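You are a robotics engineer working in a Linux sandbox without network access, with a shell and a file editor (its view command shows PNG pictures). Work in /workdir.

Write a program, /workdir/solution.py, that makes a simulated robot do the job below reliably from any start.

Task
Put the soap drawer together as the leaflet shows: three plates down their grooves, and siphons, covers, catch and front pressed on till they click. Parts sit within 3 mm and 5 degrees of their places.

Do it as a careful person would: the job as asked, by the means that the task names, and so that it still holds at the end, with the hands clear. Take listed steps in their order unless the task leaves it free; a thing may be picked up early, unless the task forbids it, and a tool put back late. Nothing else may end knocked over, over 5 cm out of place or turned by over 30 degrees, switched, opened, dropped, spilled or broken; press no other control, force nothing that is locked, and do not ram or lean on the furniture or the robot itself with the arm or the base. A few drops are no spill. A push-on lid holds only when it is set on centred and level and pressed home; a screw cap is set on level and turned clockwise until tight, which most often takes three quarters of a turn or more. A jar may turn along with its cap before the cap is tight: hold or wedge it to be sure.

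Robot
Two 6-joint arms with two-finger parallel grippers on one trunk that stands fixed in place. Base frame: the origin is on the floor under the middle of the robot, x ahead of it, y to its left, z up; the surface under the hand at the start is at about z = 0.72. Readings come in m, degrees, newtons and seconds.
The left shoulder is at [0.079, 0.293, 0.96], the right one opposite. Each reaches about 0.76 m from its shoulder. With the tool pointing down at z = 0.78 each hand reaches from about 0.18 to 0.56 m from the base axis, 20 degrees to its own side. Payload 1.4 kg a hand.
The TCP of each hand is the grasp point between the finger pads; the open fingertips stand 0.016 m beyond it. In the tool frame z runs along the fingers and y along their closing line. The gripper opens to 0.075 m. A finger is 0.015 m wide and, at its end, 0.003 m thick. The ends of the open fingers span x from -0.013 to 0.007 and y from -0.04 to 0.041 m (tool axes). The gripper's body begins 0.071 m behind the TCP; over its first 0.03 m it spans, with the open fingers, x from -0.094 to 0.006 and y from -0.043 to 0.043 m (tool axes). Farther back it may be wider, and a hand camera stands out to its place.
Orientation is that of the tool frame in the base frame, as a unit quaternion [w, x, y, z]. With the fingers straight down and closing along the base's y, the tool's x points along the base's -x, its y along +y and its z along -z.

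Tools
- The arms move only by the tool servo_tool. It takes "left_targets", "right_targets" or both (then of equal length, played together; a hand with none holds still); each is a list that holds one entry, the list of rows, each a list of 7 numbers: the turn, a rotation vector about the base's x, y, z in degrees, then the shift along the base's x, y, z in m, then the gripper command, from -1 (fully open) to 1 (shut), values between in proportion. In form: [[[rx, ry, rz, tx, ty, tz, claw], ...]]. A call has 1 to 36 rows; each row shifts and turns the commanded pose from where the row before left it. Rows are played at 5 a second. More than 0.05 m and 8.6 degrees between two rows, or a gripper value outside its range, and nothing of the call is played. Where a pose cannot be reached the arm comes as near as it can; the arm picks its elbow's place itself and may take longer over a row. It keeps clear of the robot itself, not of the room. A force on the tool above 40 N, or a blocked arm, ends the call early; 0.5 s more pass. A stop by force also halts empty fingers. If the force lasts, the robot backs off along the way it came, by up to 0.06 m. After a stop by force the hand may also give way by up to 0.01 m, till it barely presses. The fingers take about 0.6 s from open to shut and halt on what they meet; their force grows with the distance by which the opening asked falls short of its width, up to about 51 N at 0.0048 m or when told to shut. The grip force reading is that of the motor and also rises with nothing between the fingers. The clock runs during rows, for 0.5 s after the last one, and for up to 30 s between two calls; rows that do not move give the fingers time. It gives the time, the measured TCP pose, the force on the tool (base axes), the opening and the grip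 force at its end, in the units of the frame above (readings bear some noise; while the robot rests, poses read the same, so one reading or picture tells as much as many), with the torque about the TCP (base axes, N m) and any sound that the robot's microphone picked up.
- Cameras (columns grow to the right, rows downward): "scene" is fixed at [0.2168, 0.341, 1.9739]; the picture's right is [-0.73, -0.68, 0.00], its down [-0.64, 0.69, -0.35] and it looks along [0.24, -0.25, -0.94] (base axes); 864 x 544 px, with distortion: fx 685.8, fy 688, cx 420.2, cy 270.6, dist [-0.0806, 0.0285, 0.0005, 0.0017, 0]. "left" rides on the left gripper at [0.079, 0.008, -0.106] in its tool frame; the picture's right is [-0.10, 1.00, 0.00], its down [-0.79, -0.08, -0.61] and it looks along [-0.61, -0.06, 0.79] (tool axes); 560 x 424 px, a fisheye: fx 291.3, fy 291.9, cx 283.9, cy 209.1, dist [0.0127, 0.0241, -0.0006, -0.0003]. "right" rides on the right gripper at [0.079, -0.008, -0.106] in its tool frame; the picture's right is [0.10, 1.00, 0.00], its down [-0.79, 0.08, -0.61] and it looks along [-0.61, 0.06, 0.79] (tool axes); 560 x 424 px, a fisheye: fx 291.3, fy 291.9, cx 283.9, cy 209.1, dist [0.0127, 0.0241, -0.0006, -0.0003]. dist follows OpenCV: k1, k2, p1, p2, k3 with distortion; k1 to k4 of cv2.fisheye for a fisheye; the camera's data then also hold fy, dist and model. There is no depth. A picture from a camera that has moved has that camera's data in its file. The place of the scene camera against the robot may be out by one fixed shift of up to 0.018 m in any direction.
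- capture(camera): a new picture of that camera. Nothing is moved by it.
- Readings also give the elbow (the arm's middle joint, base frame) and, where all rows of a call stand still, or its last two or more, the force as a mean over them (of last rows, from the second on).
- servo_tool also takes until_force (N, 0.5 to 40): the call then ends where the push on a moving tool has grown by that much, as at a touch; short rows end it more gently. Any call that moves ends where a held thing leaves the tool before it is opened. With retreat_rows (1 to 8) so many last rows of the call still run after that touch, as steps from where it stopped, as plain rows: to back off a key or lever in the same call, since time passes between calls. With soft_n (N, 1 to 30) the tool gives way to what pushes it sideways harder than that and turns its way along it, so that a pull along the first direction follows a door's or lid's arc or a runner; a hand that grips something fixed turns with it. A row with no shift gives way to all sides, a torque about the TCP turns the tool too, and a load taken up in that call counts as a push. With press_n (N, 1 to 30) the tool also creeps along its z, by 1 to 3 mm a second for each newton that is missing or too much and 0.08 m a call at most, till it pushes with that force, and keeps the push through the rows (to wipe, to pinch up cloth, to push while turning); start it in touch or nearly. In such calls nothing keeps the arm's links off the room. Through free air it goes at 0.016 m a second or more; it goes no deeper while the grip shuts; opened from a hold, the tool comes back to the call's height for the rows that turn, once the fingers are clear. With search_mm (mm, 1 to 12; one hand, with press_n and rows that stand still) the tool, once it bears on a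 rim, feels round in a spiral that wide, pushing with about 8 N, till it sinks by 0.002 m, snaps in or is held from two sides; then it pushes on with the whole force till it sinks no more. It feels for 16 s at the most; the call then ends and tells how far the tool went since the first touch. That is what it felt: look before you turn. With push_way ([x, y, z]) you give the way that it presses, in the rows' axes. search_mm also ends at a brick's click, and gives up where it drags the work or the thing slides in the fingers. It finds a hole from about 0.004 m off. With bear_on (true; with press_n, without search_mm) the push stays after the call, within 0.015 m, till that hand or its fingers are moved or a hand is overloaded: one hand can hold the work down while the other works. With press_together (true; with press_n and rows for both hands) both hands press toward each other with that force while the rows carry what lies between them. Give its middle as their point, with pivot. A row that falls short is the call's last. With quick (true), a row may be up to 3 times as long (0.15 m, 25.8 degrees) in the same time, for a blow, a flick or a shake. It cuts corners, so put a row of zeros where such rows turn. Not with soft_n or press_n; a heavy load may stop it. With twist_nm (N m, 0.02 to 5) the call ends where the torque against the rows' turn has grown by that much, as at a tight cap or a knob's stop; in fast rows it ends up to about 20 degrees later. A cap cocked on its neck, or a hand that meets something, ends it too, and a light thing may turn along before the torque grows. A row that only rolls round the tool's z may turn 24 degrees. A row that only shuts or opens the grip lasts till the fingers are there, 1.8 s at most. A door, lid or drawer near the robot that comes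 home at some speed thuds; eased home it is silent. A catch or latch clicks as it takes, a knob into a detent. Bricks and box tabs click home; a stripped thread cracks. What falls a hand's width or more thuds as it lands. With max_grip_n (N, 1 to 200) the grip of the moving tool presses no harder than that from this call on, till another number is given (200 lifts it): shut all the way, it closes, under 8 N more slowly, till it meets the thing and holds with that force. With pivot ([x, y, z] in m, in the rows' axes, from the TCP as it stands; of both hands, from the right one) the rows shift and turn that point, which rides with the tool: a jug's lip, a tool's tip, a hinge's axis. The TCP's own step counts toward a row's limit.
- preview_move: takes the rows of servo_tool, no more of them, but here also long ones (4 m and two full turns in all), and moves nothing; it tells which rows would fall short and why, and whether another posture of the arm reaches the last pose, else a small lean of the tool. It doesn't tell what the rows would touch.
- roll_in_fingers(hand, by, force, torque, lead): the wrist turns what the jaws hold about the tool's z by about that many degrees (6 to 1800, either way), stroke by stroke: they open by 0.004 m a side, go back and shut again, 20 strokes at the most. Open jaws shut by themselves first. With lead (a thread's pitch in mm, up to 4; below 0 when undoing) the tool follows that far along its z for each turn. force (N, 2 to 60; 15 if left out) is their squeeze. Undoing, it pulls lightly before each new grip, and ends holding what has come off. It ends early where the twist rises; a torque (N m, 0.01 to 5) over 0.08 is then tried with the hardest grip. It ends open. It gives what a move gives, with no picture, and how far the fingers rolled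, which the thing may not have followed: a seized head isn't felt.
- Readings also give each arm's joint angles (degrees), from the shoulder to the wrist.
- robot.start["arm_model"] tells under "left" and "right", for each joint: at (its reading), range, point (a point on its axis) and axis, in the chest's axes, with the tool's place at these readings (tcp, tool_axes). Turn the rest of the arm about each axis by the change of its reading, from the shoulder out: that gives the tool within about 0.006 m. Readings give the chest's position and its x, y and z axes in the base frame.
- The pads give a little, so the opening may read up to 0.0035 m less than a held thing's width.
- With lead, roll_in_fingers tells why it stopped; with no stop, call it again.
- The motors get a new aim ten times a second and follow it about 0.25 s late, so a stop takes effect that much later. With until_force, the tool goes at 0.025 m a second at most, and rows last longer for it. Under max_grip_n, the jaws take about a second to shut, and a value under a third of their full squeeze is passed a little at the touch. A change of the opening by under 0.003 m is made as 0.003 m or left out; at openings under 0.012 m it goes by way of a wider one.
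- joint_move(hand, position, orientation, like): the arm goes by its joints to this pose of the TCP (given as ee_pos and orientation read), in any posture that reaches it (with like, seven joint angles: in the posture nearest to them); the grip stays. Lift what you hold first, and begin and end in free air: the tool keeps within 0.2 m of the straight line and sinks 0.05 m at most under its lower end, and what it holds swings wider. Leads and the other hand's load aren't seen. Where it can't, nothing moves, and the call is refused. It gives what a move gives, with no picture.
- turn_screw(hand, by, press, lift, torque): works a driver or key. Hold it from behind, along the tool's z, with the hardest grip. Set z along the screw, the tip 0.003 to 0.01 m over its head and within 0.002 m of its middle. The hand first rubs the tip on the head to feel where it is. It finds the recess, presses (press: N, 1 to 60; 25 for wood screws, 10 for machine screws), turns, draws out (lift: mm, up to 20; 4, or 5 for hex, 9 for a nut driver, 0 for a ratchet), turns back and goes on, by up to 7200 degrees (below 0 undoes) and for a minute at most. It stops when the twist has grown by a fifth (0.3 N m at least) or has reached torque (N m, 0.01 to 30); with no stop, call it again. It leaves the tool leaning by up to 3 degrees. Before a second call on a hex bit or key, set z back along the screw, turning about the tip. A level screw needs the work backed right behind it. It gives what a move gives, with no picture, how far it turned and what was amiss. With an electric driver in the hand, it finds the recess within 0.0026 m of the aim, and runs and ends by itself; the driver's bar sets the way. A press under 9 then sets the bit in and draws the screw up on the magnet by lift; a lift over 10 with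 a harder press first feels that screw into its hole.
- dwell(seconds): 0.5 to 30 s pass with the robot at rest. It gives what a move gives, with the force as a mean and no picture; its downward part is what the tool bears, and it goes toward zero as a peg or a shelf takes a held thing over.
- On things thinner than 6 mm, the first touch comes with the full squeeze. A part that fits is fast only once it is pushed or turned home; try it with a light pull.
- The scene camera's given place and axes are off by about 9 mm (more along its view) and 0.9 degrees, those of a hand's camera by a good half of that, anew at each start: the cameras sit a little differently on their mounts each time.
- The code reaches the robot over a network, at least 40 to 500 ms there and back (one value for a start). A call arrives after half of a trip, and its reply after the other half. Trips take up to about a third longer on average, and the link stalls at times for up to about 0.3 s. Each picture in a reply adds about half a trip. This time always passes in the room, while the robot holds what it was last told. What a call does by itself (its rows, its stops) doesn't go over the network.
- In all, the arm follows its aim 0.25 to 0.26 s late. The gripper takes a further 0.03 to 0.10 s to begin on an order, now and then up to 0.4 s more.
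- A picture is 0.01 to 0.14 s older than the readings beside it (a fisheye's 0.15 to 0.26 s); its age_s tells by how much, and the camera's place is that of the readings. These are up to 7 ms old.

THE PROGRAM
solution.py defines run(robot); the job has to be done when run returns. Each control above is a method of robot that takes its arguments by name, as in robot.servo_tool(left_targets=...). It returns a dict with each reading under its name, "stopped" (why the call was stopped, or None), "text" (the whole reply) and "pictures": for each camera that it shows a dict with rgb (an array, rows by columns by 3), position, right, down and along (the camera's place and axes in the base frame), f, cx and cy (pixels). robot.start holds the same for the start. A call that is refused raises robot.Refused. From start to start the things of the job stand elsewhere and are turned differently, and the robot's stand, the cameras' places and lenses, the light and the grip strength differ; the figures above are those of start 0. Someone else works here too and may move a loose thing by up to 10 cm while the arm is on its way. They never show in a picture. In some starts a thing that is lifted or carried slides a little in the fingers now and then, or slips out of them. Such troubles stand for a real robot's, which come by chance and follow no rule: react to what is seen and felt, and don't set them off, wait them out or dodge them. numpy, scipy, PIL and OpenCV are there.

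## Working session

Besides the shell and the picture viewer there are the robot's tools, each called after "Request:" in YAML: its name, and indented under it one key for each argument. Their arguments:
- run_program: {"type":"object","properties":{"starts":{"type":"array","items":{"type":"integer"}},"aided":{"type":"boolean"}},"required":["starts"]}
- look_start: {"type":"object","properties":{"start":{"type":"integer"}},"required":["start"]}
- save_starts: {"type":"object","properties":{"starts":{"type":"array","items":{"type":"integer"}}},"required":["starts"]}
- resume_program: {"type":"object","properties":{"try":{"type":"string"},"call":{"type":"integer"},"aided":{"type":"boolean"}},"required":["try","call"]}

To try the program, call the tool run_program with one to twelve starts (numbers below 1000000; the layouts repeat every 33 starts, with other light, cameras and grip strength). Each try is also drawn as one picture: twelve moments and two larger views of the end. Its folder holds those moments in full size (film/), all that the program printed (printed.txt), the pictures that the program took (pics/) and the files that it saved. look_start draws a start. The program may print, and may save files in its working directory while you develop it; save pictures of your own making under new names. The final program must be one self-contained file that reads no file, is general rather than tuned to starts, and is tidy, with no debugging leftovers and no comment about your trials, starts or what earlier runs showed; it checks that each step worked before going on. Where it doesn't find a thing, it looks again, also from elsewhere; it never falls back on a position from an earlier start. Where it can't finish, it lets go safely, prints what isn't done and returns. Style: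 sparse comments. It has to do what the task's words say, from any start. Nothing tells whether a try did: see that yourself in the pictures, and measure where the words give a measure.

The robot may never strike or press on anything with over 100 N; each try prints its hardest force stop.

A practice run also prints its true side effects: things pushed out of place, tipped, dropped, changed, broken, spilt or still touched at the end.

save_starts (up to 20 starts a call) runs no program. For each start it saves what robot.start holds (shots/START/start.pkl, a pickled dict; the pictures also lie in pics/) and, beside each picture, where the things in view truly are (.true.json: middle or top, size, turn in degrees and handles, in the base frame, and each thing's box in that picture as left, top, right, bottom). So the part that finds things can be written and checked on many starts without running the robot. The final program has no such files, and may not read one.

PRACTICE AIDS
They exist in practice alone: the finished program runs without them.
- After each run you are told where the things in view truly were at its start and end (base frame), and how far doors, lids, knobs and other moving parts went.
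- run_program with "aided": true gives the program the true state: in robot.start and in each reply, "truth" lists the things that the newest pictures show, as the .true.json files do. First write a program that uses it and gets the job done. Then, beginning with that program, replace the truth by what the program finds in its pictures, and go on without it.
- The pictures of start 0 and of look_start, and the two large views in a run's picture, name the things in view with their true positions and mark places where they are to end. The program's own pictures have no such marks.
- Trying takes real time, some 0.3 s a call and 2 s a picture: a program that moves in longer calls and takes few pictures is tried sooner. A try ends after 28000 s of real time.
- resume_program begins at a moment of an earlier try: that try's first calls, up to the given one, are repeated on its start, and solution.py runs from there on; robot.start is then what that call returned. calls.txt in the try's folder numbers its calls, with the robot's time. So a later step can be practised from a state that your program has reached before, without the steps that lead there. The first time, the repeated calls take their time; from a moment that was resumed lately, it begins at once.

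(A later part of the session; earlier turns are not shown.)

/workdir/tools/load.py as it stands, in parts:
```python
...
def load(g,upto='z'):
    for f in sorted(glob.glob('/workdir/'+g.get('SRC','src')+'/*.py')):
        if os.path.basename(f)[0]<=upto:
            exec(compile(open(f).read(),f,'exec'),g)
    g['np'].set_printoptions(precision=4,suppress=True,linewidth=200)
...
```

Request:
run_program:
  starts: [103,104,105,106,109,112,113,115,123,132]

```text
start 103: the program ran to its end; ended at 966 s after 671 calls; force stops 0; side effects: none; picture: runs/020_start103/film.png
truly, at the start (base frame, m): blue liquid gate middle [0.507, -0.15, 0.76], turned -90.0 degrees; grey divider middle [0.507, -0.262, 0.76], turned -90.0 degrees; orange lint comb middle [0.565, -0.205, 0.76], turned -90.0 degrees; blue siphon cap middle [0.632, -0.126, 0.74], turned -115.0 degrees; pink well cover middle [0.477, 0.135, 0.74], turned -90.0 degrees; blue siphon cap middle [0.5, 0.342, 0.734], turned 152.0 degrees; yellow well cover middle [0.477, 0.223, 0.74], turned -90.0 degrees; red stop catch middle [0.453, 0.304, 0.735], turned -114.0 degrees; teal drawer front middle [0.444, -0.205, 0.762], turned -90.0 degrees; white soap drawer middle [0.541, 0.0, 0.753], turned -90.0 degrees; yellow t-shirt middle [0.566, -0.482, 0.752], its own corners (two of the hem, then the upper outer ends) [[0.57, -0.561, 0.721], [0.562, -0.489, 0.721], [0.664, -0.433, 0.721], [0.489, -0.537, 0.721]], the middle of its top edge [0.588, -0.398, 0.725], 20% lying open; green work board middle [0.58, 0.0, 0.731], turned -90.0 degrees
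truly, at the end (base frame, m): blue liquid gate middle [0.501, 0.026, 0.763], turned -90.0 degrees; grey divider middle [0.553, 0.026, 0.763], turned -90.0 degrees; orange lint comb middle [0.606, 0.026, 0.763], turned -90.0 degrees; blue siphon cap middle [0.602, -0.038, 0.763], turned 159.0 degrees; pink well cover middle [0.489, -0.038, 0.783], turned -90.0 degrees; blue siphon cap middle [0.509, -0.038, 0.763], turned -28.0 degrees; yellow well cover middle [0.582, -0.038, 0.783], turned -90.0 degrees; red stop catch middle [0.641, 0.026, 0.78], turned -90.0 degrees; teal drawer front middle [0.425, -0.002, 0.762], turned -89.0 degrees; yellow t-shirt middle [0.566, -0.482, 0.752], its own corners (two of the hem, then the upper outer ends) [[0.57, -0.561, 0.721], [0.562, -0.489, 0.721], [0.664, -0.433, 0.721], [0.489, -0.537, 0.721]], the middle of its top edge [0.588, -0.398, 0.725], 20% lying open
The soap drawer is put together.

start 104: the program ran to its end; ended at 930 s after 656 calls; force stops 0; side effects: none; picture: runs/020_start104/film.png
truly, at the start (base frame, m): blue liquid gate middle [0.507, -0.1, 0.76], turned -90.0 degrees; grey divider middle [0.507, -0.212, 0.76], turned -90.0 degrees; orange lint comb middle [0.565, -0.155, 0.76], turned -90.0 degrees; blue siphon cap middle [0.65, 0.215, 0.74], turned -79.0 degrees; pink well cover middle [0.477, 0.185, 0.74], turned -90.0 degrees; blue siphon cap middle [0.368, 0.286, 0.734], turned 78.0 degrees; yellow well cover middle [0.477, 0.273, 0.74], turned -90.0 degrees; red stop catch middle [0.47, 0.342, 0.743], turned -90.0 degrees; teal drawer front middle [0.444, -0.155, 0.762], turned -90.0 degrees; yellow t-shirt middle [0.566, -0.432, 0.752], its own corners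 (two of the hem, then the upper outer ends) [[0.57, -0.511, 0.721], [0.562, -0.439, 0.721], [0.664, -0.383, 0.721], [0.489, -0.487, 0.721]], the middle of its top edge [0.588, -0.348, 0.725], 20% lying open
truly, at the end (base frame, m): blue liquid gate middle [0.5, 0.077, 0.763], turned -90.0 degrees; grey divider middle [0.552, 0.077, 0.763], turned -90.0 degrees; orange lint comb middle [0.604, 0.078, 0.763], turned -90.0 degrees; blue siphon cap middle [0.601, 0.013, 0.763], turned 3.0 degrees; pink well cover middle [0.488, 0.013, 0.783], turned -90.0 degrees; blue siphon cap middle [0.508, 0.013, 0.763], turned 50.0 degrees; yellow well cover middle [0.581, 0.013, 0.783], turned -90.0 degrees; red stop catch middle [0.64, 0.077, 0.78], turned -89.0 degrees; teal drawer front middle [0.424, 0.05, 0.762], turned -90.0 degrees; yellow t-shirt middle [0.566, -0.432, 0.752], its own corners (two of the hem, then the upper outer ends) [[0.57, -0.511, 0.721], [0.562, -0.439, 0.721], [0.664, -0.383, 0.721], [0.489, -0.487, 0.721]], the middle of its top edge [0.588, -0.348, 0.725], 20% lying open
The soap drawer is put together.

start 105: the program ran to its end; ended at 1040 s after 687 calls; force stops 0; side effects: none; picture: runs/020_start105/film.png
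truly, at the start (base frame, m): blue liquid gate middle [0.507, -0.1, 0.76], turned -90.0 degrees; grey divider middle [0.507, -0.212, 0.76], turned -90.0 degrees; orange lint comb middle [0.565, -0.155, 0.76], turned -90.0 degrees; blue siphon cap middle [0.632, 0.253, 0.74], turned -115.0 degrees; pink well cover middle [0.477, 0.185, 0.74], turned -90.0 degrees; blue siphon cap middle [0.531, 0.453, 0.732], turned -94.0 degrees; yellow well cover middle [0.477, 0.273, 0.74], turned -90.0 degrees; red stop catch middle [0.47, 0.342, 0.743], turned -90.0 degrees; teal drawer front middle [0.444, -0.155, 0.762], turned -90.0 degrees; yellow t-shirt middle [0.566, -0.432, 0.752], its own corners (two of the hem, then the upper outer ends) [[0.57, -0.511, 0.721], [0.562, -0.439, 0.721], [0.664, -0.383, 0.721], [0.489, -0.487, 0.721]], the middle of its top edge [0.588, -0.348, 0.725], 20% lying open
truly, at the end (base frame, m): blue liquid gate middle [0.5, 0.076, 0.763], turned -90.0 degrees; grey divider middle [0.553, 0.076, 0.763], turned -90.0 degrees; orange lint comb middle [0.605, 0.076, 0.763], turned -90.0 degrees; blue siphon cap middle [0.601, 0.011, 0.763], turned -38.0 degrees; pink well cover middle [0.488, 0.012, 0.783], turned -90.0 degrees; blue siphon cap middle [0.508, 0.012, 0.763], turned -93.0 degrees; yellow well cover middle [0.581, 0.011, 0.783], turned -90.0 degrees; red stop catch middle [0.641, 0.075, 0.78], turned -89.0 degrees; teal drawer front middle [0.425, 0.049, 0.762], turned -90.0 degrees; yellow t-shirt middle [0.566, -0.432, 0.752], its own corners (two of the hem, then the upper outer ends) [[0.57, -0.511, 0.721], [0.562, -0.439, 0.721], [0.664, -0.383, 0.721], [0.489, -0.487, 0.721]], the middle of its top edge [0.588, -0.348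, 0.725], 20% lying open
The soap drawer is put together.

start 106: the program ran to its end; ended at 1095 s after 699 calls; force stops 0; side effects: none; picture: runs/020_start106/film.png
truly, at the start (base frame, m): blue liquid gate middle [0.507, -0.05, 0.76], turned -90.0 degrees; grey divider middle [0.507, -0.162, 0.76], turned -90.0 degrees; orange lint comb middle [0.565, -0.105, 0.76], turned -90.0 degrees; blue siphon cap middle [0.633, 0.203, 0.74], turned 134.0 degrees; pink well cover middle [0.477, 0.235, 0.74], turned -90.0 degrees; blue siphon cap middle [0.435, 0.472, 0.734], turned -145.0 degrees; yellow well cover middle [0.477, 0.323, 0.74], turned -90.0 degrees; red stop catch middle [0.47, 0.392, 0.743], turned -90.0 degrees; teal drawer front middle [0.444, -0.105, 0.762], turned -90.0 degrees; yellow t-shirt middle [0.566, -0.382, 0.752], its own corners (two of the hem, then the upper outer ends) [[0.57, -0.461, 0.721], [0.562, -0.389, 0.721], [0.664, -0.333, 0.721], [0.489, -0.437, 0.721]], the middle of its top edge [0.588, -0.298, 0.725], 20% lying open
truly, at the end (base frame, m): blue liquid gate middle [0.502, 0.128, 0.763], turned -90.0 degrees; grey divider middle [0.553, 0.129, 0.763], turned -90.0 degrees; orange lint comb middle [0.606, 0.128, 0.763], turned -90.0 degrees; blue siphon cap middle [0.602, 0.064, 0.763], turned -169.0 degrees; pink well cover middle [0.489, 0.064, 0.783], turned -90.0 degrees; blue siphon cap middle [0.509, 0.064, 0.763], turned -41.0 degrees; yellow well cover middle [0.582, 0.064, 0.783], turned -90.0 degrees; red stop catch middle [0.641, 0.128, 0.78], turned -90.0 degrees; teal drawer front middle [0.425, 0.101, 0.762], turned -90.0 degrees; yellow t-shirt middle [0.566, -0.382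, 0.752], its own corners (two of the hem, then the upper outer ends) [[0.57, -0.461, 0.721], [0.562, -0.389, 0.721], [0.664, -0.333, 0.721], [0.489, -0.437, 0.721]], the middle of its top edge [0.588, -0.298, 0.725], 20% lying open
The soap drawer is put together.

start 109: the program ran to its end; ended at 1195 s after 742 calls; force stops 0; side effects: none; picture: runs/020_start109/film.png
truly, at the start (base frame, m): blue liquid gate middle [0.507, -0.1, 0.76], turned -90.0 degrees; grey divider middle [0.507, -0.212, 0.76], turned -90.0 degrees; orange lint comb middle [0.565, -0.155, 0.76], turned -90.0 degrees; blue siphon cap middle [0.628, 0.262, 0.74], turned 83.0 degrees; pink well cover middle [0.477, 0.185, 0.74], turned -90.0 degrees; blue siphon cap middle [0.384, 0.364, 0.734], turned 46.0 degrees; yellow well cover middle [0.477, 0.273, 0.74], turned -90.0 degrees; red stop catch middle [0.47, 0.342, 0.743], turned -90.0 degrees; teal drawer front middle [0.42, -0.172, 0.737], turned -99.0 degrees; yellow t-shirt middle [0.566, -0.432, 0.752], its own corners (two of the hem, then the upper outer ends) [[0.57, -0.511, 0.721], [0.562, -0.439, 0.721], [0.664, -0.383, 0.721], [0.489, -0.487, 0.721]], the middle of its top edge [0.588, -0.348, 0.725], 20% lying open
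truly, at the end (base frame, m): blue liquid gate middle [0.5, 0.077, 0.763], turned -90.0 degrees; grey divider middle [0.552, 0.077, 0.763], turned -90.0 degrees; orange lint comb middle [0.604, 0.076, 0.763], turned -90.0 degrees; blue siphon cap middle [0.601, 0.012, 0.763], turned -5.0 degrees; pink well cover middle [0.488, 0.012, 0.783], turned -90.0 degrees; blue siphon cap middle [0.508, 0.012, 0.763], turned -32.0 degrees; yellow well cover middle [0.581, 0.012, 0.783], turned -90.0 degrees; red stop catch middle [0.64, 0.076, 0.78], turned -89.0 degrees; teal drawer front middle [0.424, 0.049, 0.762], turned -90.0 degrees; yellow t-shirt middle [0.566, -0.432, 0.752], its own corners (two of the hem, then the upper outer ends) [[0.57, -0.511, 0.721], [0.562, -0.439, 0.721], [0.664, -0.383, 0.721], [0.489, -0.487, 0.721]], the middle of its top edge [0.588, -0.348, 0.725], 20% lying open
The soap drawer is put together.

start 112: the program ran to its end; ended at 989 s after 714 calls; force stops 0; side effects: none; picture: runs/020_start112/film.png
truly, at the start (base frame, m): blue liquid gate middle [0.557, -0.2, 0.76], turned -90.0 degrees; grey divider middle [0.557, -0.312, 0.76], turned -90.0 degrees; orange lint comb middle [0.615, -0.255, 0.76], turned -90.0 degrees; blue siphon cap middle [0.705, 0.079, 0.74], turned -165.0 degrees; pink well cover middle [0.527, 0.085, 0.74], turned -90.0 degrees; blue siphon cap middle [0.514, 0.32, 0.732], turned 130.0 degrees; yellow well cover middle [0.527, 0.173, 0.74], turned -90.0 degrees; red stop catch middle [0.52, 0.242, 0.743], turned -90.0 degrees; teal drawer front middle [0.494, -0.255, 0.762], turned -90.0 degrees
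truly, at the end (base frame, m): blue liquid gate middle [0.551, -0.024, 0.763], turned -90.0 degrees; grey divider middle [0.602, -0.024, 0.763], turned -90.0 degrees; orange lint comb middle [0.654, -0.024, 0.763], turned -90.0 degrees; blue siphon cap middle [0.651, -0.088, 0.763], turned -170.0 degrees; pink well cover middle [0.538, -0.088, 0.783], turned -91.0 degrees; blue siphon cap middle [0.558, -0.088, 0.763], turned 14.0 degrees; yellow well cover middle [0.631, -0.088, 0.783], turned -90.0 degrees; red stop catch middle [0.69, -0.024, 0.78], turned -90.0 degrees; teal drawer front middle [0.474, -0.051, 0.762], turned -90.0 degrees; yellow t-shirt middle [0.616, -0.532, 0.752], its own corners (two of the hem, then the upper outer ends) [[0.62, -0.611, 0.721], [0.612, -0.539, 0.721], [0.714, -0.483, 0.721], [0.539, -0.587, 0.721]], the middle of its top edge [0.638, -0.448, 0.725], 20% lying open
The soap drawer is put together.

start 113: the program ran to its end; ended at 1489 s after 506 calls; force stops 0; side effects: none; picture: runs/020_start113/film.png
truly, at the start (base frame, m): blue liquid gate middle [0.507, -0.1, 0.76], turned -90.0 degrees; grey divider middle [0.507, -0.212, 0.76], turned -90.0 degrees; orange lint comb middle [0.565, -0.155, 0.76], turned -90.0 degrees; blue siphon cap middle [0.646, 0.203, 0.74], turned -180.0 degrees; pink well cover middle [0.477, 0.185, 0.74], turned -90.0 degrees; blue siphon cap middle [0.459, 0.411, 0.734], turned 61.0 degrees; yellow well cover middle [0.477, 0.273, 0.74], turned -90.0 degrees; red stop catch middle [0.467, 0.33, 0.735], turned 22.0 degrees; teal drawer front middle [0.427, -0.152, 0.739], turned -49.0 degrees; white soap drawer middle [0.542, 0.05, 0.753], turned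 -90.0 degrees; green work board middle [0.58, 0.05, 0.731], turned -90.0 degrees; yellow t-shirt middle [0.566, -0.432, 0.752], its own corners (two of the hem, then the upper outer ends) [[0.57, -0.511, 0.721], [0.562, -0.439, 0.721], [0.664, -0.383, 0.721], [0.489, -0.487, 0.721]], the middle of its top edge [0.588, -0.348, 0.725], 20% lying open
truly, at the end (base frame, m): blue liquid gate middle [0.511, -0.1, 0.76], turned -90.0 degrees; grey divider middle [0.51, -0.212, 0.76], turned -90.0 degrees; orange lint comb middle [0.569, -0.156, 0.76], turned -90.0 degrees; blue siphon cap middle [0.647, 0.201, 0.74], turned -125.0 degrees; pink well cover middle [0.478, 0.184, 0.74], turned -90.0 degrees; blue siphon cap middle [0.459, 0.411, 0.734], turned 61.0 degrees; yellow well cover middle [0.478, 0.272, 0.74], turned -90.0 degrees; red stop catch middle [0.468, 0.33, 0.735], turned 23.0 degrees; teal drawer front middle [0.429, -0.152, 0.739], turned -49.0 degrees; yellow t-shirt middle [0.566, -0.432, 0.752], its own corners (two of the hem, then the upper outer ends) [[0.57, -0.511, 0.721], [0.562, -0.439, 0.721], [0.664, -0.383, 0.721], [0.489, -0.487, 0.721]], the middle of its top edge [0.588, -0.348, 0.725], 20% lying open
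Stopped: the orange lint comb is not in sight.
Not done: orange lint comb, grey divider, blue liquid gate, back siphon, front siphon, yellow cover, pink cover, red catch, teal front

start 115: the program ran to its end; ended at 958 s after 657 calls; force stops 0; side effects: none; picture: runs/020_start115/film.png
truly, at the start (base frame, m): blue liquid gate middle [0.507, -0.05, 0.76], turned -90.0 degrees; grey divider middle [0.507, -0.162, 0.76], turned -90.0 degrees; orange lint comb middle [0.565, -0.105, 0.76], turned -90.0 degrees; blue siphon cap middle [0.645, 0.266, 0.74], turned -27.0 degrees; pink well cover middle [0.477, 0.235, 0.74], turned -90.0 degrees; blue siphon cap middle [0.383, 0.407, 0.734], turned 75.0 degrees; yellow well cover middle [0.477, 0.323, 0.74], turned -90.0 degrees; red stop catch middle [0.47, 0.392, 0.743], turned -90.0 degrees; teal drawer front middle [0.444, -0.105, 0.762], turned -90.0 degrees; white soap drawer middle [0.542, 0.1, 0.753], turned -90.0 degrees; green work board middle [0.58, 0.1, 0.731], turned -90.0 degrees; yellow t-shirt middle [0.566, -0.382, 0.752], its own corners (two of the hem, then the upper outer ends) [[0.57, -0.461, 0.721], [0.562, -0.389, 0.721], [0.664, -0.333, 0.721], [0.489, -0.437, 0.721]], the middle of its top edge [0.588, -0.298, 0.725], 20% lying open
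truly, at the end (base frame, m): blue liquid gate middle [0.5, 0.126, 0.763], turned -89.0 degrees; grey divider middle [0.552, 0.126, 0.763], turned -89.0 degrees; orange lint comb middle [0.604, 0.127, 0.763], turned -89.0 degrees; blue siphon cap middle [0.601, 0.062, 0.763], turned -37.0 degrees; pink well cover middle [0.488, 0.061, 0.783], turned -89.0 degrees; blue siphon cap middle [0.508, 0.061, 0.763], turned 163.0 degrees; yellow well cover middle [0.581, 0.062, 0.783], turned -89.0 degrees; red stop catch middle [0.64, 0.126, 0.78], turned -88.0 degrees; teal drawer front middle [0.424, 0.097, 0.762], turned -89.0 degrees; yellow t-shirt middle [0.566, -0.382, 0.752], its own corners (two of the hem, then the upper outer ends) [[0.57, -0.461, 0.721], [0.562, -0.389, 0.721], [0.664, -0.333, 0.721], [0.489, -0.437, 0.721]], the middle of its top edge [0.588, -0.298, 0.725], 20% lying open
The soap drawer is put together.

start 123: the program ran to its end; ended at 1022 s after 667 calls; force stops 0; side effects: none; picture: runs/020_start123/film.png
truly, at the start (base frame, m): blue liquid gate middle [0.557, -0.2, 0.76], turned -90.0 degrees; grey divider middle [0.557, -0.312, 0.76], turned -90.0 degrees; orange lint comb middle [0.615, -0.255, 0.76], turned -90.0 degrees; blue siphon cap middle [0.688, 0.16, 0.74], turned 62.0 degrees; pink well cover middle [0.527, 0.085, 0.74], turned -90.0 degrees; blue siphon cap middle [0.438, 0.325, 0.732], turned -37.0 degrees; yellow well cover middle [0.527, 0.173, 0.74], turned -90.0 degrees; red stop catch middle [0.52, 0.242, 0.743], turned -90.0 degrees; teal drawer front middle [0.491, -0.27, 0.742], turned 65.0 degrees; yellow t-shirt middle [0.616, -0.532, 0.752], its own corners (two of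 the hem, then the upper outer ends) [[0.62, -0.611, 0.721], [0.612, -0.539, 0.721], [0.714, -0.483, 0.721], [0.539, -0.587, 0.721]], the middle of its top edge [0.638, -0.448, 0.725], 20% lying open
truly, at the end (base frame, m): blue liquid gate middle [0.55, -0.023, 0.763], turned -91.0 degrees; grey divider middle [0.603, -0.024, 0.763], turned -91.0 degrees; orange lint comb middle [0.655, -0.025, 0.763], turned -91.0 degrees; blue siphon cap middle [0.651, -0.089, 0.763], turned -32.0 degrees; pink well cover middle [0.538, -0.088, 0.783], turned -91.0 degrees; blue siphon cap middle [0.558, -0.088, 0.763], turned 90.0 degrees; yellow well cover middle [0.631, -0.089, 0.783], turned -91.0 degrees; red stop catch middle [0.691, -0.025, 0.779], turned -91.0 degrees; teal drawer front middle [0.475, -0.05, 0.762], turned -91.0 degrees; yellow t-shirt middle [0.616, -0.532, 0.752], its own corners (two of the hem, then the upper outer ends) [[0.62, -0.611, 0.721], [0.612, -0.539, 0.721], [0.714, -0.483, 0.721], [0.539, -0.587, 0.721]], the middle of its top edge [0.638, -0.448, 0.725], 20% lying open
The soap drawer is put together.

start 132: the program ran to its end; ended at 322 s after 183 calls; force stops 0; side effects: none; picture: runs/020_start132/film.png
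truly, at the start (base frame, m): blue liquid gate middle [0.507, -0.1, 0.76], turned -90.0 degrees; grey divider middle [0.507, -0.212, 0.76], turned -90.0 degrees; orange lint comb middle [0.565, -0.155, 0.76], turned -90.0 degrees; blue siphon cap middle [0.65, 0.149, 0.74], turned -105.0 degrees; pink well cover middle [0.477, 0.185, 0.74], turned -90.0 degrees; blue siphon cap middle [0.519, 0.361, 0.74], turned -96.0 degrees; yellow well cover middle [0.477, 0.273, 0.74], turned -90.0 degrees; red stop catch middle [0.471, 0.362, 0.735], turned -72.0 degrees; teal drawer front middle [0.449, -0.135, 0.739], turned 103.0 degrees; yellow t-shirt middle [0.566, -0.432, 0.752], its own corners (two of the hem, then the upper outer ends) [[0.57, -0.511, 0.721], [0.562, -0.439, 0.721], [0.664, -0.383, 0.721], [0.489, -0.487, 0.721]], the middle of its top edge [0.589, -0.348, 0.725], 20% lying open; scrap tray middle [0.282, 0.433, 0.545], turned -90.0 degrees
truly, at the end (base frame, m): blue liquid gate middle [0.507, -0.1, 0.76], turned -90.0 degrees; grey divider middle [0.507, -0.212, 0.76], turned -90.0 degrees; orange lint comb middle [0.565, -0.155, 0.76], turned -90.0 degrees; blue siphon cap middle [0.65, 0.149, 0.74], turned -105.0 degrees; pink well cover middle [0.477, 0.185, 0.74], turned -90.0 degrees; blue siphon cap middle [0.519, 0.361, 0.74], turned -96.0 degrees; yellow well cover middle [0.477, 0.273, 0.74], turned -90.0 degrees; red stop catch middle [0.471, 0.362, 0.735], turned -72.0 degrees; teal drawer front middle [0.449, -0.135, 0.739], turned 103.0 degrees; yellow t-shirt middle [0.566, -0.432, 0.752], its own corners (two of the hem, then the upper outer ends) [[0.57, -0.511, 0.721], [0.562, -0.439, 0.721], [0.664, -0.383, 0.721], [0.489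, -0.487, 0.721]], the middle of its top edge [0.589, -0.348, 0.725], 20% lying open; scrap tray middle [0.282, 0.433, 0.545], turned -90.0 degrees
Stopped: the left hand's picture doesn't show what it should.
Not done: orange lint comb, grey divider, blue liquid gate, back siphon, front siphon, yellow cover, pink cover, red catch, teal front
```

View /workdir/runs/020_start113/film.png

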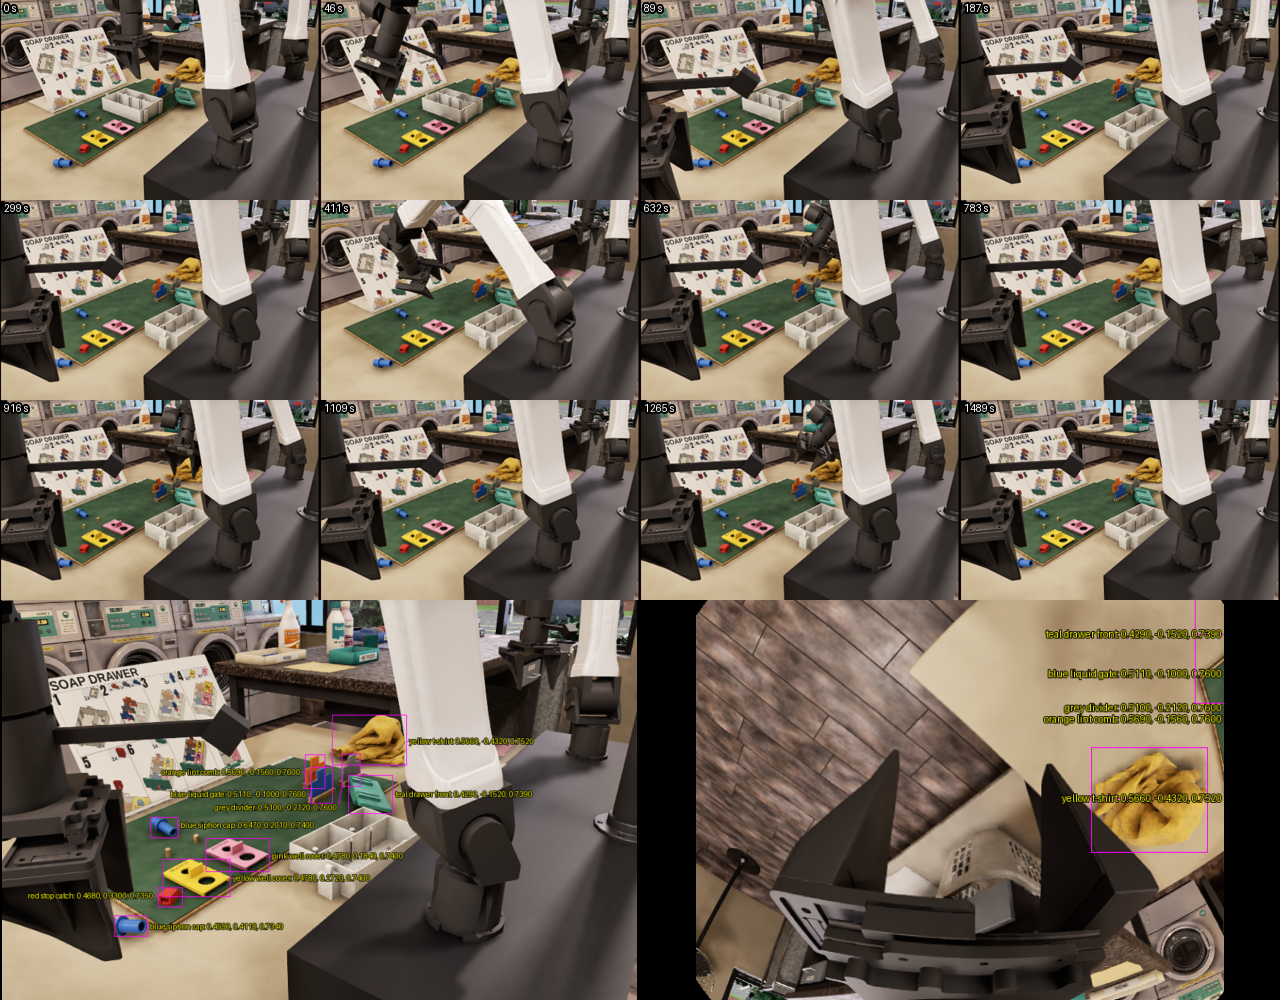

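```bash
cd /workdir; ls runs/020_start113 runs/020_start132; ls runs/020_start113/pics | grep png | head -40 | tr '\n' ' '; echo; ls runs/020_start132/pics | grep png | head -40 | tr '\n' ' '; echo; head -c 1500 runs/020_start132/calls.txt; echo; cat tools/smoke.py; cat tools/surv.py; cat tools/mj.py; ls tools
```

```text
runs/020_start113:
calls.txt
film
film.png
pics
printed.txt
solution.py

runs/020_start132:
calls.txt
film
film.png
pics
printed.txt
solution.py
000_left.png 000_right.png 000_scene.png 005_left.png 009_left.png 015_right.png 019_right.png 022_scene.png 025_left.png 027_left.png 031_left.png 035_left.png 040_right.png 042_right.png 046_right.png 050_right.png 059_right.png 062_right.png 066_right.png 069_right.png 073_right.png 077_right.png 081_right.png 089_right.png 093_scene.png 097_left.png 100_left.png 105_left.png 108_left.png 114_left.png 117_left.png 122_left.png 125_left.png 131_right.png 134_right.png 140_right.png 143_right.png 148_right.png 151_right.png 156_right.png 
000_left.png 000_right.png 000_scene.png 005_left.png 008_left.png 015_right.png 018_right.png 021_scene.png 022_scene.png 026_left.png 031_left.png 035_left.png 041_right.png 045_right.png 050_right.png 053_right.png 056_scene.png 057_scene.png 061_left.png 066_left.png 070_left.png 076_right.png 080_right.png 082_scene.png 083_scene.png 087_left.png 092_left.png 095_left.png 101_right.png 105_right.png 107_scene.png 108_scene.png 111_left.png 116_left.png 119_left.png 125_right.png 129_right.png 133_right.png 136_right.png 139_scene.png 
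1 4.3 s servo_tool
2 5.8 s servo_tool
3 7.1 s dwell
4 7.4 s capture
5 9.1 s servo_tool
6 10.3 s dwell
7 10.7 s capture
8 14.4 s servo_tool
9 17.8 s servo_tool
10 19.4 s servo_tool
11 20.6 s dwell
12 20.9 s capture
13 22.7 s servo_tool
14 23.9 s dwell
15 24.2 s capture
16 28.0 s servo_tool
17 28.2 s capture
18 29.2 s capture
19 35.1 s servo_tool
20 36.4 s dwell
21 36.7 s capture
22 41.0 s servo_tool
23 42.6 s servo_tool
24 43.9 s dwell
25 44.2 s capture
26 45.9 s servo_tool
27 47.2 s dwell
28 47.4 s capture
29 51.1 s servo_tool
30 54.8 s servo_tool
31 56.3 s servo_tool
32 57.6 s dwell
33 57.9 s capture
34 59.6 s servo_tool
35 60.9 s dwell
36 61.3 s capture
37 63.7 s servo_tool
38 65.3 s servo_tool
39 66.6 s dwell
40 66.9 s capture
41 68.4 s servo_tool
42 69.7 s dwell
43 69.9 s capture
44 74.8 s servo_tool
45 75.1 s capture
46 76.0 s capture
47 82.5 s servo_tool
48 83.7 s dwell
49 84.0 s capture
50 88.9 s servo_tool
51 90.7 s servo_tool
52 92.0 s dwell
53 92.2 s capture
54 93.8 s servo_tool
55 95.1 s dwell
56 95.4 s capture
57 99.1 s servo_tool
58 102.7 s servo_tool
59 104.3 s servo_tool
60 105.5 s dwell
61 105.8 s capture
62 107.5 s servo_tool
63 108.8 s dwell
64 109.0 s capture
65 112.8 s servo_tool
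66 113.1 s capture
67 114.0 s capture
68 120.4 s servo_tool
69 121.7 s dwell
70 121.9 s capture
71 126.9 s servo_tool
72 128.5 s servo_tool
73 129.7 s dwell
74 130.0 s capture
75 131.8 s servo_tool
76 133.1 s dwell
77 133.3 s capture
78 137.2 s servo_tool
79 140.7 s servo_tool
80 
"""runs the survey and the first pick of the built solution.py on recorded pictures, then a dry run"""
from dry import *
import importlib.util
sp=importlib.util.spec_from_file_location('sol','/workdir/solution.py');os.chdir('/workdir/tmp');sol=importlib.util.module_from_spec(sp);sp.loader.exec_module(sol)
r,n='017_start20',20
class Replay(Dry):
    P={c:sorted(glob.glob(f'/workdir/runs/{r}/pics/*_{c}.png'))[1:] for c in ('left','right','scene')}
    def capture(s,camera): s.calls+=1;return dict(pictures={camera:picture(s.P[camera].pop(0))},text='',stopped=None)
rb=Replay(pickle.load(open(f'/workdir/shots/{n}/start.pkl','rb')));job=sol.Job(rb);job.survey()
print(rb.calls,[(p.name[:6],p.local is not None and (p.middle*1e3).round().astype(int).tolist()) for p in [job.drawer]+job.parts])
"""surv.py runglob..: re-run the survey's locating"""
from insp import *
import re,os
def survey_views(r):
    d=f'/workdir/runs/{r}';ns=sorted(int(f[-8:-4]) for f in glob.glob(d+'/ov/*.pkl'))[:6]
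    job,V=views_of(r,ns);j0,_,_=from_look(f'{d}/ov/{ns[0]:04d}.pkl')
    pic=picture(sorted(glob.glob(d+'/pics/*_scene.png'))[1]);s=View(pic,white_balance(pic));s.local=pickle.load(open(f'{d}/ov/{ns[0]:04d}.pkl','rb'))['scene']
    for a in j0.arms: a.local=a.home
    s.robot=[b.frozen() for a in j0.arms for b in a.bodies()]
    return job,[s]+V
if __name__=='__main__':
  G=Bench.search.__globals__;_m=G['match'];C=[]
  def m(groups):
    r=_m(groups);f=sys._getframe(1).f_locals
    if 'trial' in f:
        t=f['trial'];C.append((r.share,*np.sum([q.score(t.T) for q in f['patches']],0),t.T))
    return r
  G['match']=m
  def one(B,p,V):
    C.clear();ok=B.locate(p,V);c=[c for c in C if ok and (c[3]==p.T).all()] or sorted(C,key=lambda c:-c[0]) or [(0,0,1)]
    return ('%.0f,%.0f,%.0f'%tuple(apply(inv(B.board.T),p.middle)*1e3) if ok else 'NONE')+'(%.0f %.0f)'%(c[0][0]*100,100*c[0][1]/c[0][2])
  for g in sys.argv[1:]:
    for d in sorted(glob.glob('/workdir/runs/'+g)):
        r=d.split('/')[-1]
        if not os.path.exists(d+'/ov'): continue
        job,V=survey_views(r);B=job.bench;t=time.time()
        out=[f'{p.name[:2]}:'+one(B,p,V[:1] if os.environ.get('SCENE') else V) for p in B.parts]
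        print(r,' '.join(out),f'{time.time()-t:.0f}s',flush=True)
import sys;sys.path.insert(0,'/workdir/tools');from mont import *
cols=int(sys.argv[1]);w=min(1120,1600//cols);fs=sys.argv[2:]
ims=[cv2.imread(f) for f in fs]
mont([cv2.resize(i,None,fx=w/i.shape[1],fy=w/i.shape[1],interpolation=cv2.INTER_AREA) for i in ims],cols,labels=[f.split('/')[-1] for f in fs])
build.py
calib.py
cmp.py
dev.py
dry.py
ed.py
evalfit.py
grips.py
hov.py
insp.py
inspall.py
lg.sh
load.py
m1.py
m2.py
m3.py
m4.py
mem.py
mj.py
mont.py
overlay.py
plans.py
relook.py
shapefit.py
sinks.py
smoke.py
surv.py
t1.py
t2.py
t3.py
tr.sh
why.py
wood.py
zoom.py
```

```bash
cd /workdir/tools && P=../runs/020_start113/pics; python3 mj.py 4 $P/022_scene.png $P/027_left.png $P/031_left.png $P/035_left.png $P/042_right.png $P/046_right.png $P/050_right.png $P/059_right.png $P/062_right.png $P/066_right.png $P/069_right.png $P/073_right.png $P/077_right.png $P/081_right.png $P/089_right.png $P/093_scene.png && cp ../tmp/a.png ../tmp/b.png; P=../runs/020_start132/pics; python3 mj.py 3 $P/021_scene.png $P/026_left.png $P/031_left.png $P/035_left.png $P/041_right.png $P/045_right.png
```

```text
(no output)
```

View /workdir/tmp/b.png

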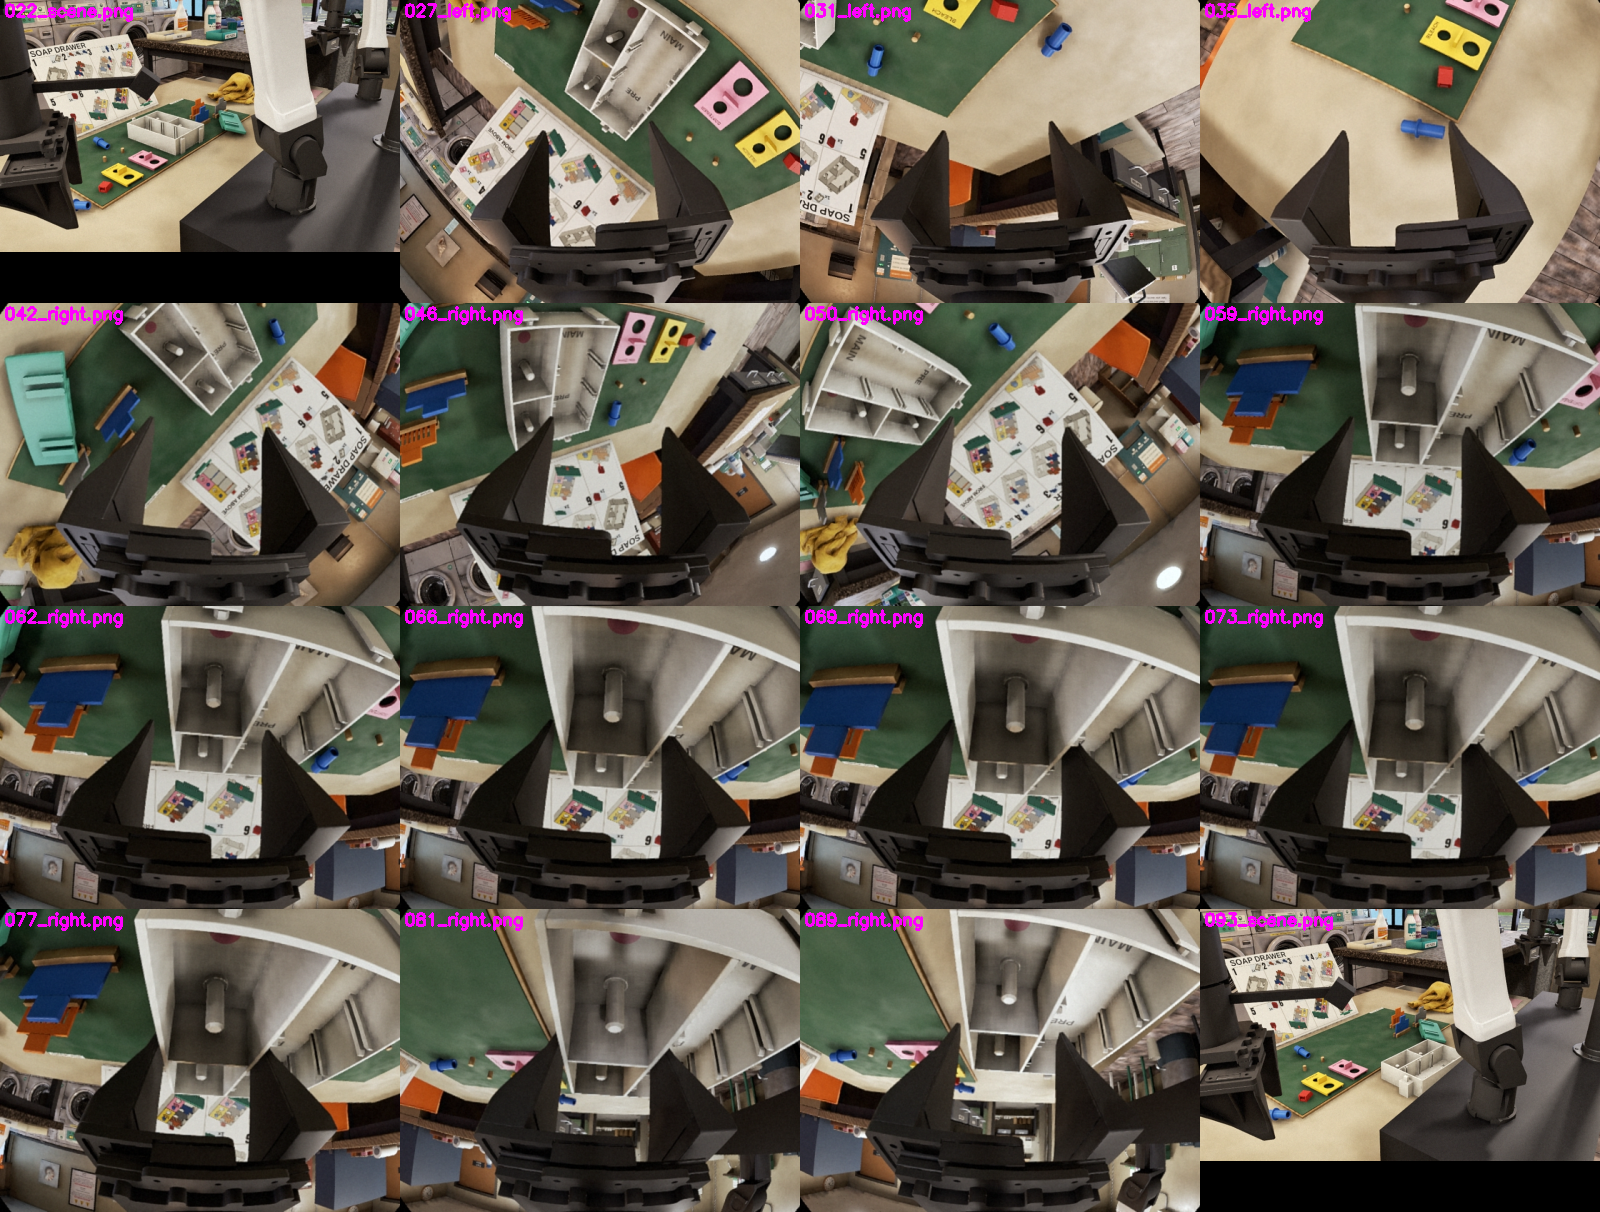

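View /workdir/tmp/a.png

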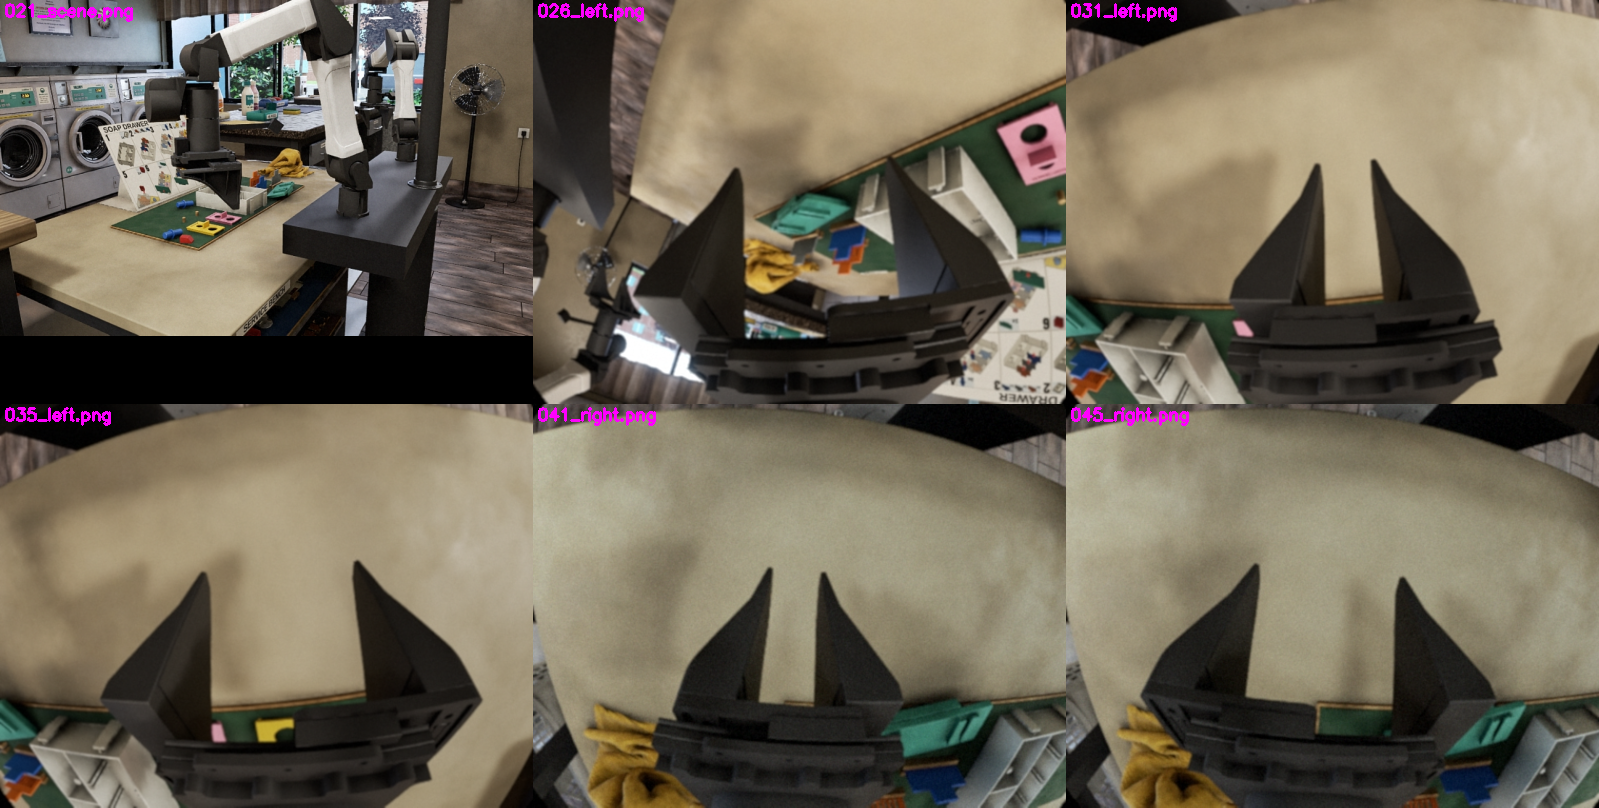

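```bash
cd /workdir
python3 - <<'E'
import glob,json,numpy as np,re
seen={}
for f in glob.glob('shots/*/pics/*scene.json')+glob.glob('runs/*/pics/000_scene.json'):
    n=int(re.findall(r'(\d+)/pics',f)[0]); seen[n]=json.load(open(f))
print(list(seen[0].keys()))
for n in sorted(seen):
    d=seen[n];p=np.array(d['position']);v=p-[0.55,0.03,0.73]
    print(n,p.round(2).tolist(),'el%.0f'%np.degrees(np.arcsin(v[2]/np.linalg.norm(v))),'%.2f'%(d['f']/np.linalg.norm(v)/1000),end=' | ')
E
du -sh shots runs; df -h /workdir | tail -1; cat tools/dry.py; cat tools/load.py | head -40
```

```text
['position', 'right', 'down', 'along', 'f', 'cx', 'cy', 'fy', 'dist', 'model', 'age_s']
0 [0.22, 0.34, 1.97] el70 0.52 | 1 [0.35, 0.12, 1.76] el78 0.52 | 2 [0.28, 0.29, 1.65] el68 0.57 | 3 [0.25, -0.09, 1.82] el73 0.58 | 4 [0.15, -0.56, 1.59] el51 0.46 | 5 [0.35, 0.27, 1.72] el72 0.54 | 6 [0.2, 0.14, 1.8] el71 0.43 | 7 [0.09, -0.46, 1.6] el52 0.62 | 8 [0.29, 0.18, 1.8] el75 0.57 | 9 [0.19, 0.14, 1.8] el70 0.51 | 10 [-0.03, -0.55, 1.74] el51 0.53 | 11 [0.35, 0.19, 1.7] el75 0.55 | 12 [0.37, 0.12, 1.7] el78 0.65 | 13 [0.2, -0.03, 1.83] el72 0.51 | 14 [0.2, -0.08, 1.81] el71 0.60 | 15 [0.13, -0.01, 1.81] el69 0.59 | 16 [0.3, 0.3, 1.75] el70 0.51 | 17 [0.29, -0.04, 1.85] el76 0.58 | 18 [0.27, -0.5, 1.67] el58 0.62 | 19 [0.31, 0.25, 1.8] el73 0.56 | 20 [0.29, 0.05, 1.84] el77 0.51 | 21 [0.32, 0.19, 1.8] el75 0.53 | 22 [0.26, 0.32, 1.82] el69 0.56 | 23 [0.29, -0.09, 1.83] el76 0.56 | 24 [0.3, 0.21, 1.76] el73 0.50 | 25 [0.31, -0.19, 1.77] el73 0.63 | 26 [0.0, -0.01, 2.13] el68 0.46 | 27 [0.28, 0.31, 1.71] el68 0.52 | 28 [0.25, 0.29, 1.71] el68 0.53 | 29 [0.13, -0.1, 1.79] el68 0.45 | 30 [0.2, 0.13, 1.84] el72 0.47 | 31 [0.19, 0.09, 2.13] el75 0.47 | 32 [0.37, 0.35, 1.67] el68 0.51 | 34 [0.3, 0.04,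 1.76] el76 0.57 | 35 [0.17, 0.01, 2.18] el75 0.46 | 36 [0.3, -0.02, 1.86] el77 0.51 | 37 [0.36, 0.12, 1.69] el78 0.60 | 42 [0.3, 0.14, 1.85] el77 0.54 | 43 [0.22, 0.18, 1.72] el70 0.56 | 44 [0.38, 0.12, 1.7] el79 0.59 | 46 [0.31, -0.01, 1.86] el78 0.47 | 50 [0.38, 0.27, 1.68] el73 0.53 | 55 [0.26, 0.08, 1.86] el75 0.49 | 62 [-0.03, 0.04, 2.11] el67 0.46 | 63 [0.17, -0.09, 1.8] el70 0.60 | 64 [0.28, 0.23, 1.65] el70 0.57 | 65 [0.25, 0.2, 1.78] el72 0.60 | 67 [0.3, 0.23, 1.73] el72 0.57 | 68 [0.14, -0.47, 1.64] el55 0.61 | 69 [0.24, 0.26, 1.82] el71 0.55 | 75 [0.38, -0.07, 1.81] el80 0.58 | 77 [0.17, 0.45, 1.97] el66 0.50 | 88 [0.3, 0.09, 1.85] el77 0.41 | 103 [0.24, 0.17, 1.76] el72 0.58 | 104 [0.26, -0.12, 1.84] el74 0.59 | 105 [0.24, -0.12, 1.81] el72 0.43 | 106 [0.17, -0.54, 1.64] el53 0.44 | 109 [0.27, -0.18, 1.84] el72 0.59 | 112 [0.23, -0.03, 1.84] el73 0.52 | 113 [-0.06, 0.69, 1.15] el25 0.69 | 115 [0.3, 0.66, 1.53] el50 0.51 | 123 [0.34, -0.05, 1.88] el79 0.59 | 132 [-0.2, 1.14, 1.16] el18 0.49 | 136M	shots
12G	runs
/dev/vda        252G   14G   68G  17% /
"""dry run of the motion planning on a layout: perfect robot, no pictures"""
from dev import *
import traceback
class Dry(Fake):
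    def __init__(s,start):
        s.start=start;s.st={k:v for k,v in start.items() if k.startswith(('left','right'))};s.want=0;s.rows=0;s.calls=0
    def reply(s): s.calls+=1;return dict(s.st,stopped=None,text='')
    def dwell(s,seconds): return s.reply()
    def servo_tool(s,**k):
        for n in ('left','right'):
            for r in k.get(n+'_targets',[[]])[0]:
                assert np.linalg.norm(r[:3])<8.6 and np.linalg.norm(r[3:6])<.05,r
                w,x,y,z=s.st[n+'_orientation'];x,y,z,w=(Rotation.from_rotvec(np.radians(r[:3]))*Rotation.from_quat([x,y,z,w])).as_quat()
                s.st[n+'_orientation']=[w,x,y,z];s.st[n+'_ee_pos']=np.array(s.st[n+'_ee_pos'])+r[3:6];s.rows+=1
                o=(1-r[6])/2*WIDE
                if o>0: s.st[n+'_grip_width']=o;s.st[n+'_shut']=False
                elif not s.st.get(n+'_shut'): s.st[n+'_grip_width']=s.want;s.st[n+'_shut']=True
        return s.reply()
def layout(n,seed=0):
    rng=np.random.default_rng(n+100*seed)
    st=pickle.load(open(f'/workdir/shots/{n}/start.pkl','rb'));rb=Dry(st);job=Job(rb);B=job.bench
    T={(t['name'],tuple(t['centre'])):t for f in glob.glob(f'/workdir/shots/{n}/pics/*.true.json') for t in json.load(open(f))['things']}.values()
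    c=[t for t in T if 'comb' in t['name']][0]['centre'];o=np.array([c[0]+.015,c[1]+.205,.728]);B.board.local=pose(p=o);B.drawer.local=pose(p=o+[-.045,0,0])
    nominal=[(-15,-205),(-72,-262),(-72,-150),(-10,140),(-10,202),(-103,223),(-103,135),(-110,292),(-133,-205)];T=list(T)
    for p,(x,y) in zip(job.parts,nominal):
        p.local=pose(p=o+[x/1e3,y/1e3,0]);ts=[t for t in T if p.name.split()[-1] in t['name'] and p.colour in t['name']]
        if ts:
            t=ts[0];T.remove(t)
            if t['tilt']>20:
                Rs=[R for R in p.kind.rests if abs(np.degrees(np.arccos(R[2,2]))-t['tilt'])<8] or p.kind.rests[1:]
                R=Rs[rng.integers(len(Rs))];R=rot(EZ,rng.uniform(0,360) if p.shape is not FRONT else t['yaw']+90)@R
                m=np.array(t['centre']);m[2]=B.level(m)-((p.shape.corners-p.shape.middle)@R[2]).min();p.local=pose(R,m-R@p.shape.middle)
    def look(*arms,at=None):
        job.looks+=len(arms);vs=[]
        for a in arms: v=View(st['pictures'][a.name]);v.local=a.T@a.camera;vs.append(v)
        return vs,[]
    job.looks=0;job.drawer.astray=False;B.look=look;B.search=lambda p,*a:(1,p.T)
    g=job.grasp
    def grasp(arm,part,gr,*h): rb.want=gr.width;return g(arm,part,gr,*h)
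    job.grasp=grasp
    def press(arm,part): part.clicked=True
    job.press=press
    return job,rb
def gtxt(s):
    T=s.place@s.grasp.pose
    return f"{s.arm.name[0]}{s.grasp.width*1e3:.0f}/{np.degrees(np.arccos(-T[2,2])):.0f}"
if __name__=='__main__':
    for n in map(int,sys.argv[1:]):
        job,rb=layout(n%33,n//33);t=time.time();out=[]
        for name in ('pick','hand_over','insert'):
            def wrapped(part,step,f=getattr(job,name),name=name): out.append((part.name.split()[-1][:3]+':' if name=='pick' else '')+gtxt(step));f(part,step)
            setattr(job,name,wrapped)
        try:
            for a in job.arms: job.rest(a)
            home=job.drawer.T;job.tend_drawer()
            for p in job.parts: job.assemble(p)
            job.move_drawer([home])
            for a in job.arms: job.rest(a)
        except Trouble as e: out.append('TROUBLE '+str(e)+' '+'>'.join(f.name for f in traceback.extract_tb(e.__traceback__)[1:] if f.name!='wrapped'))
        print(n,' '.join(out),f'| {rb.rows} rows {rb.calls} calls {job.looks} pics {time.time()-t:.0f}s',flush=True)
import os
os.environ["OMP_NUM_THREADS"]=os.environ["OPENBLAS_NUM_THREADS"]="1"
import glob,os
def load(g,upto='z'):
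    for f in sorted(glob.glob('/workdir/'+g.get('SRC','src')+'/*.py')):
        if os.path.basename(f)[0]<=upto:
            exec(compile(open(f).read(),f,'exec'),g)
    g['np'].set_printoptions(precision=4,suppress=True,linewidth=200)
def picture(f):
    import json,cv2
    d=json.load(open(f[:-4]+'.json'));d['rgb']=cv2.imread(f)[...,::-1].copy();return d
```

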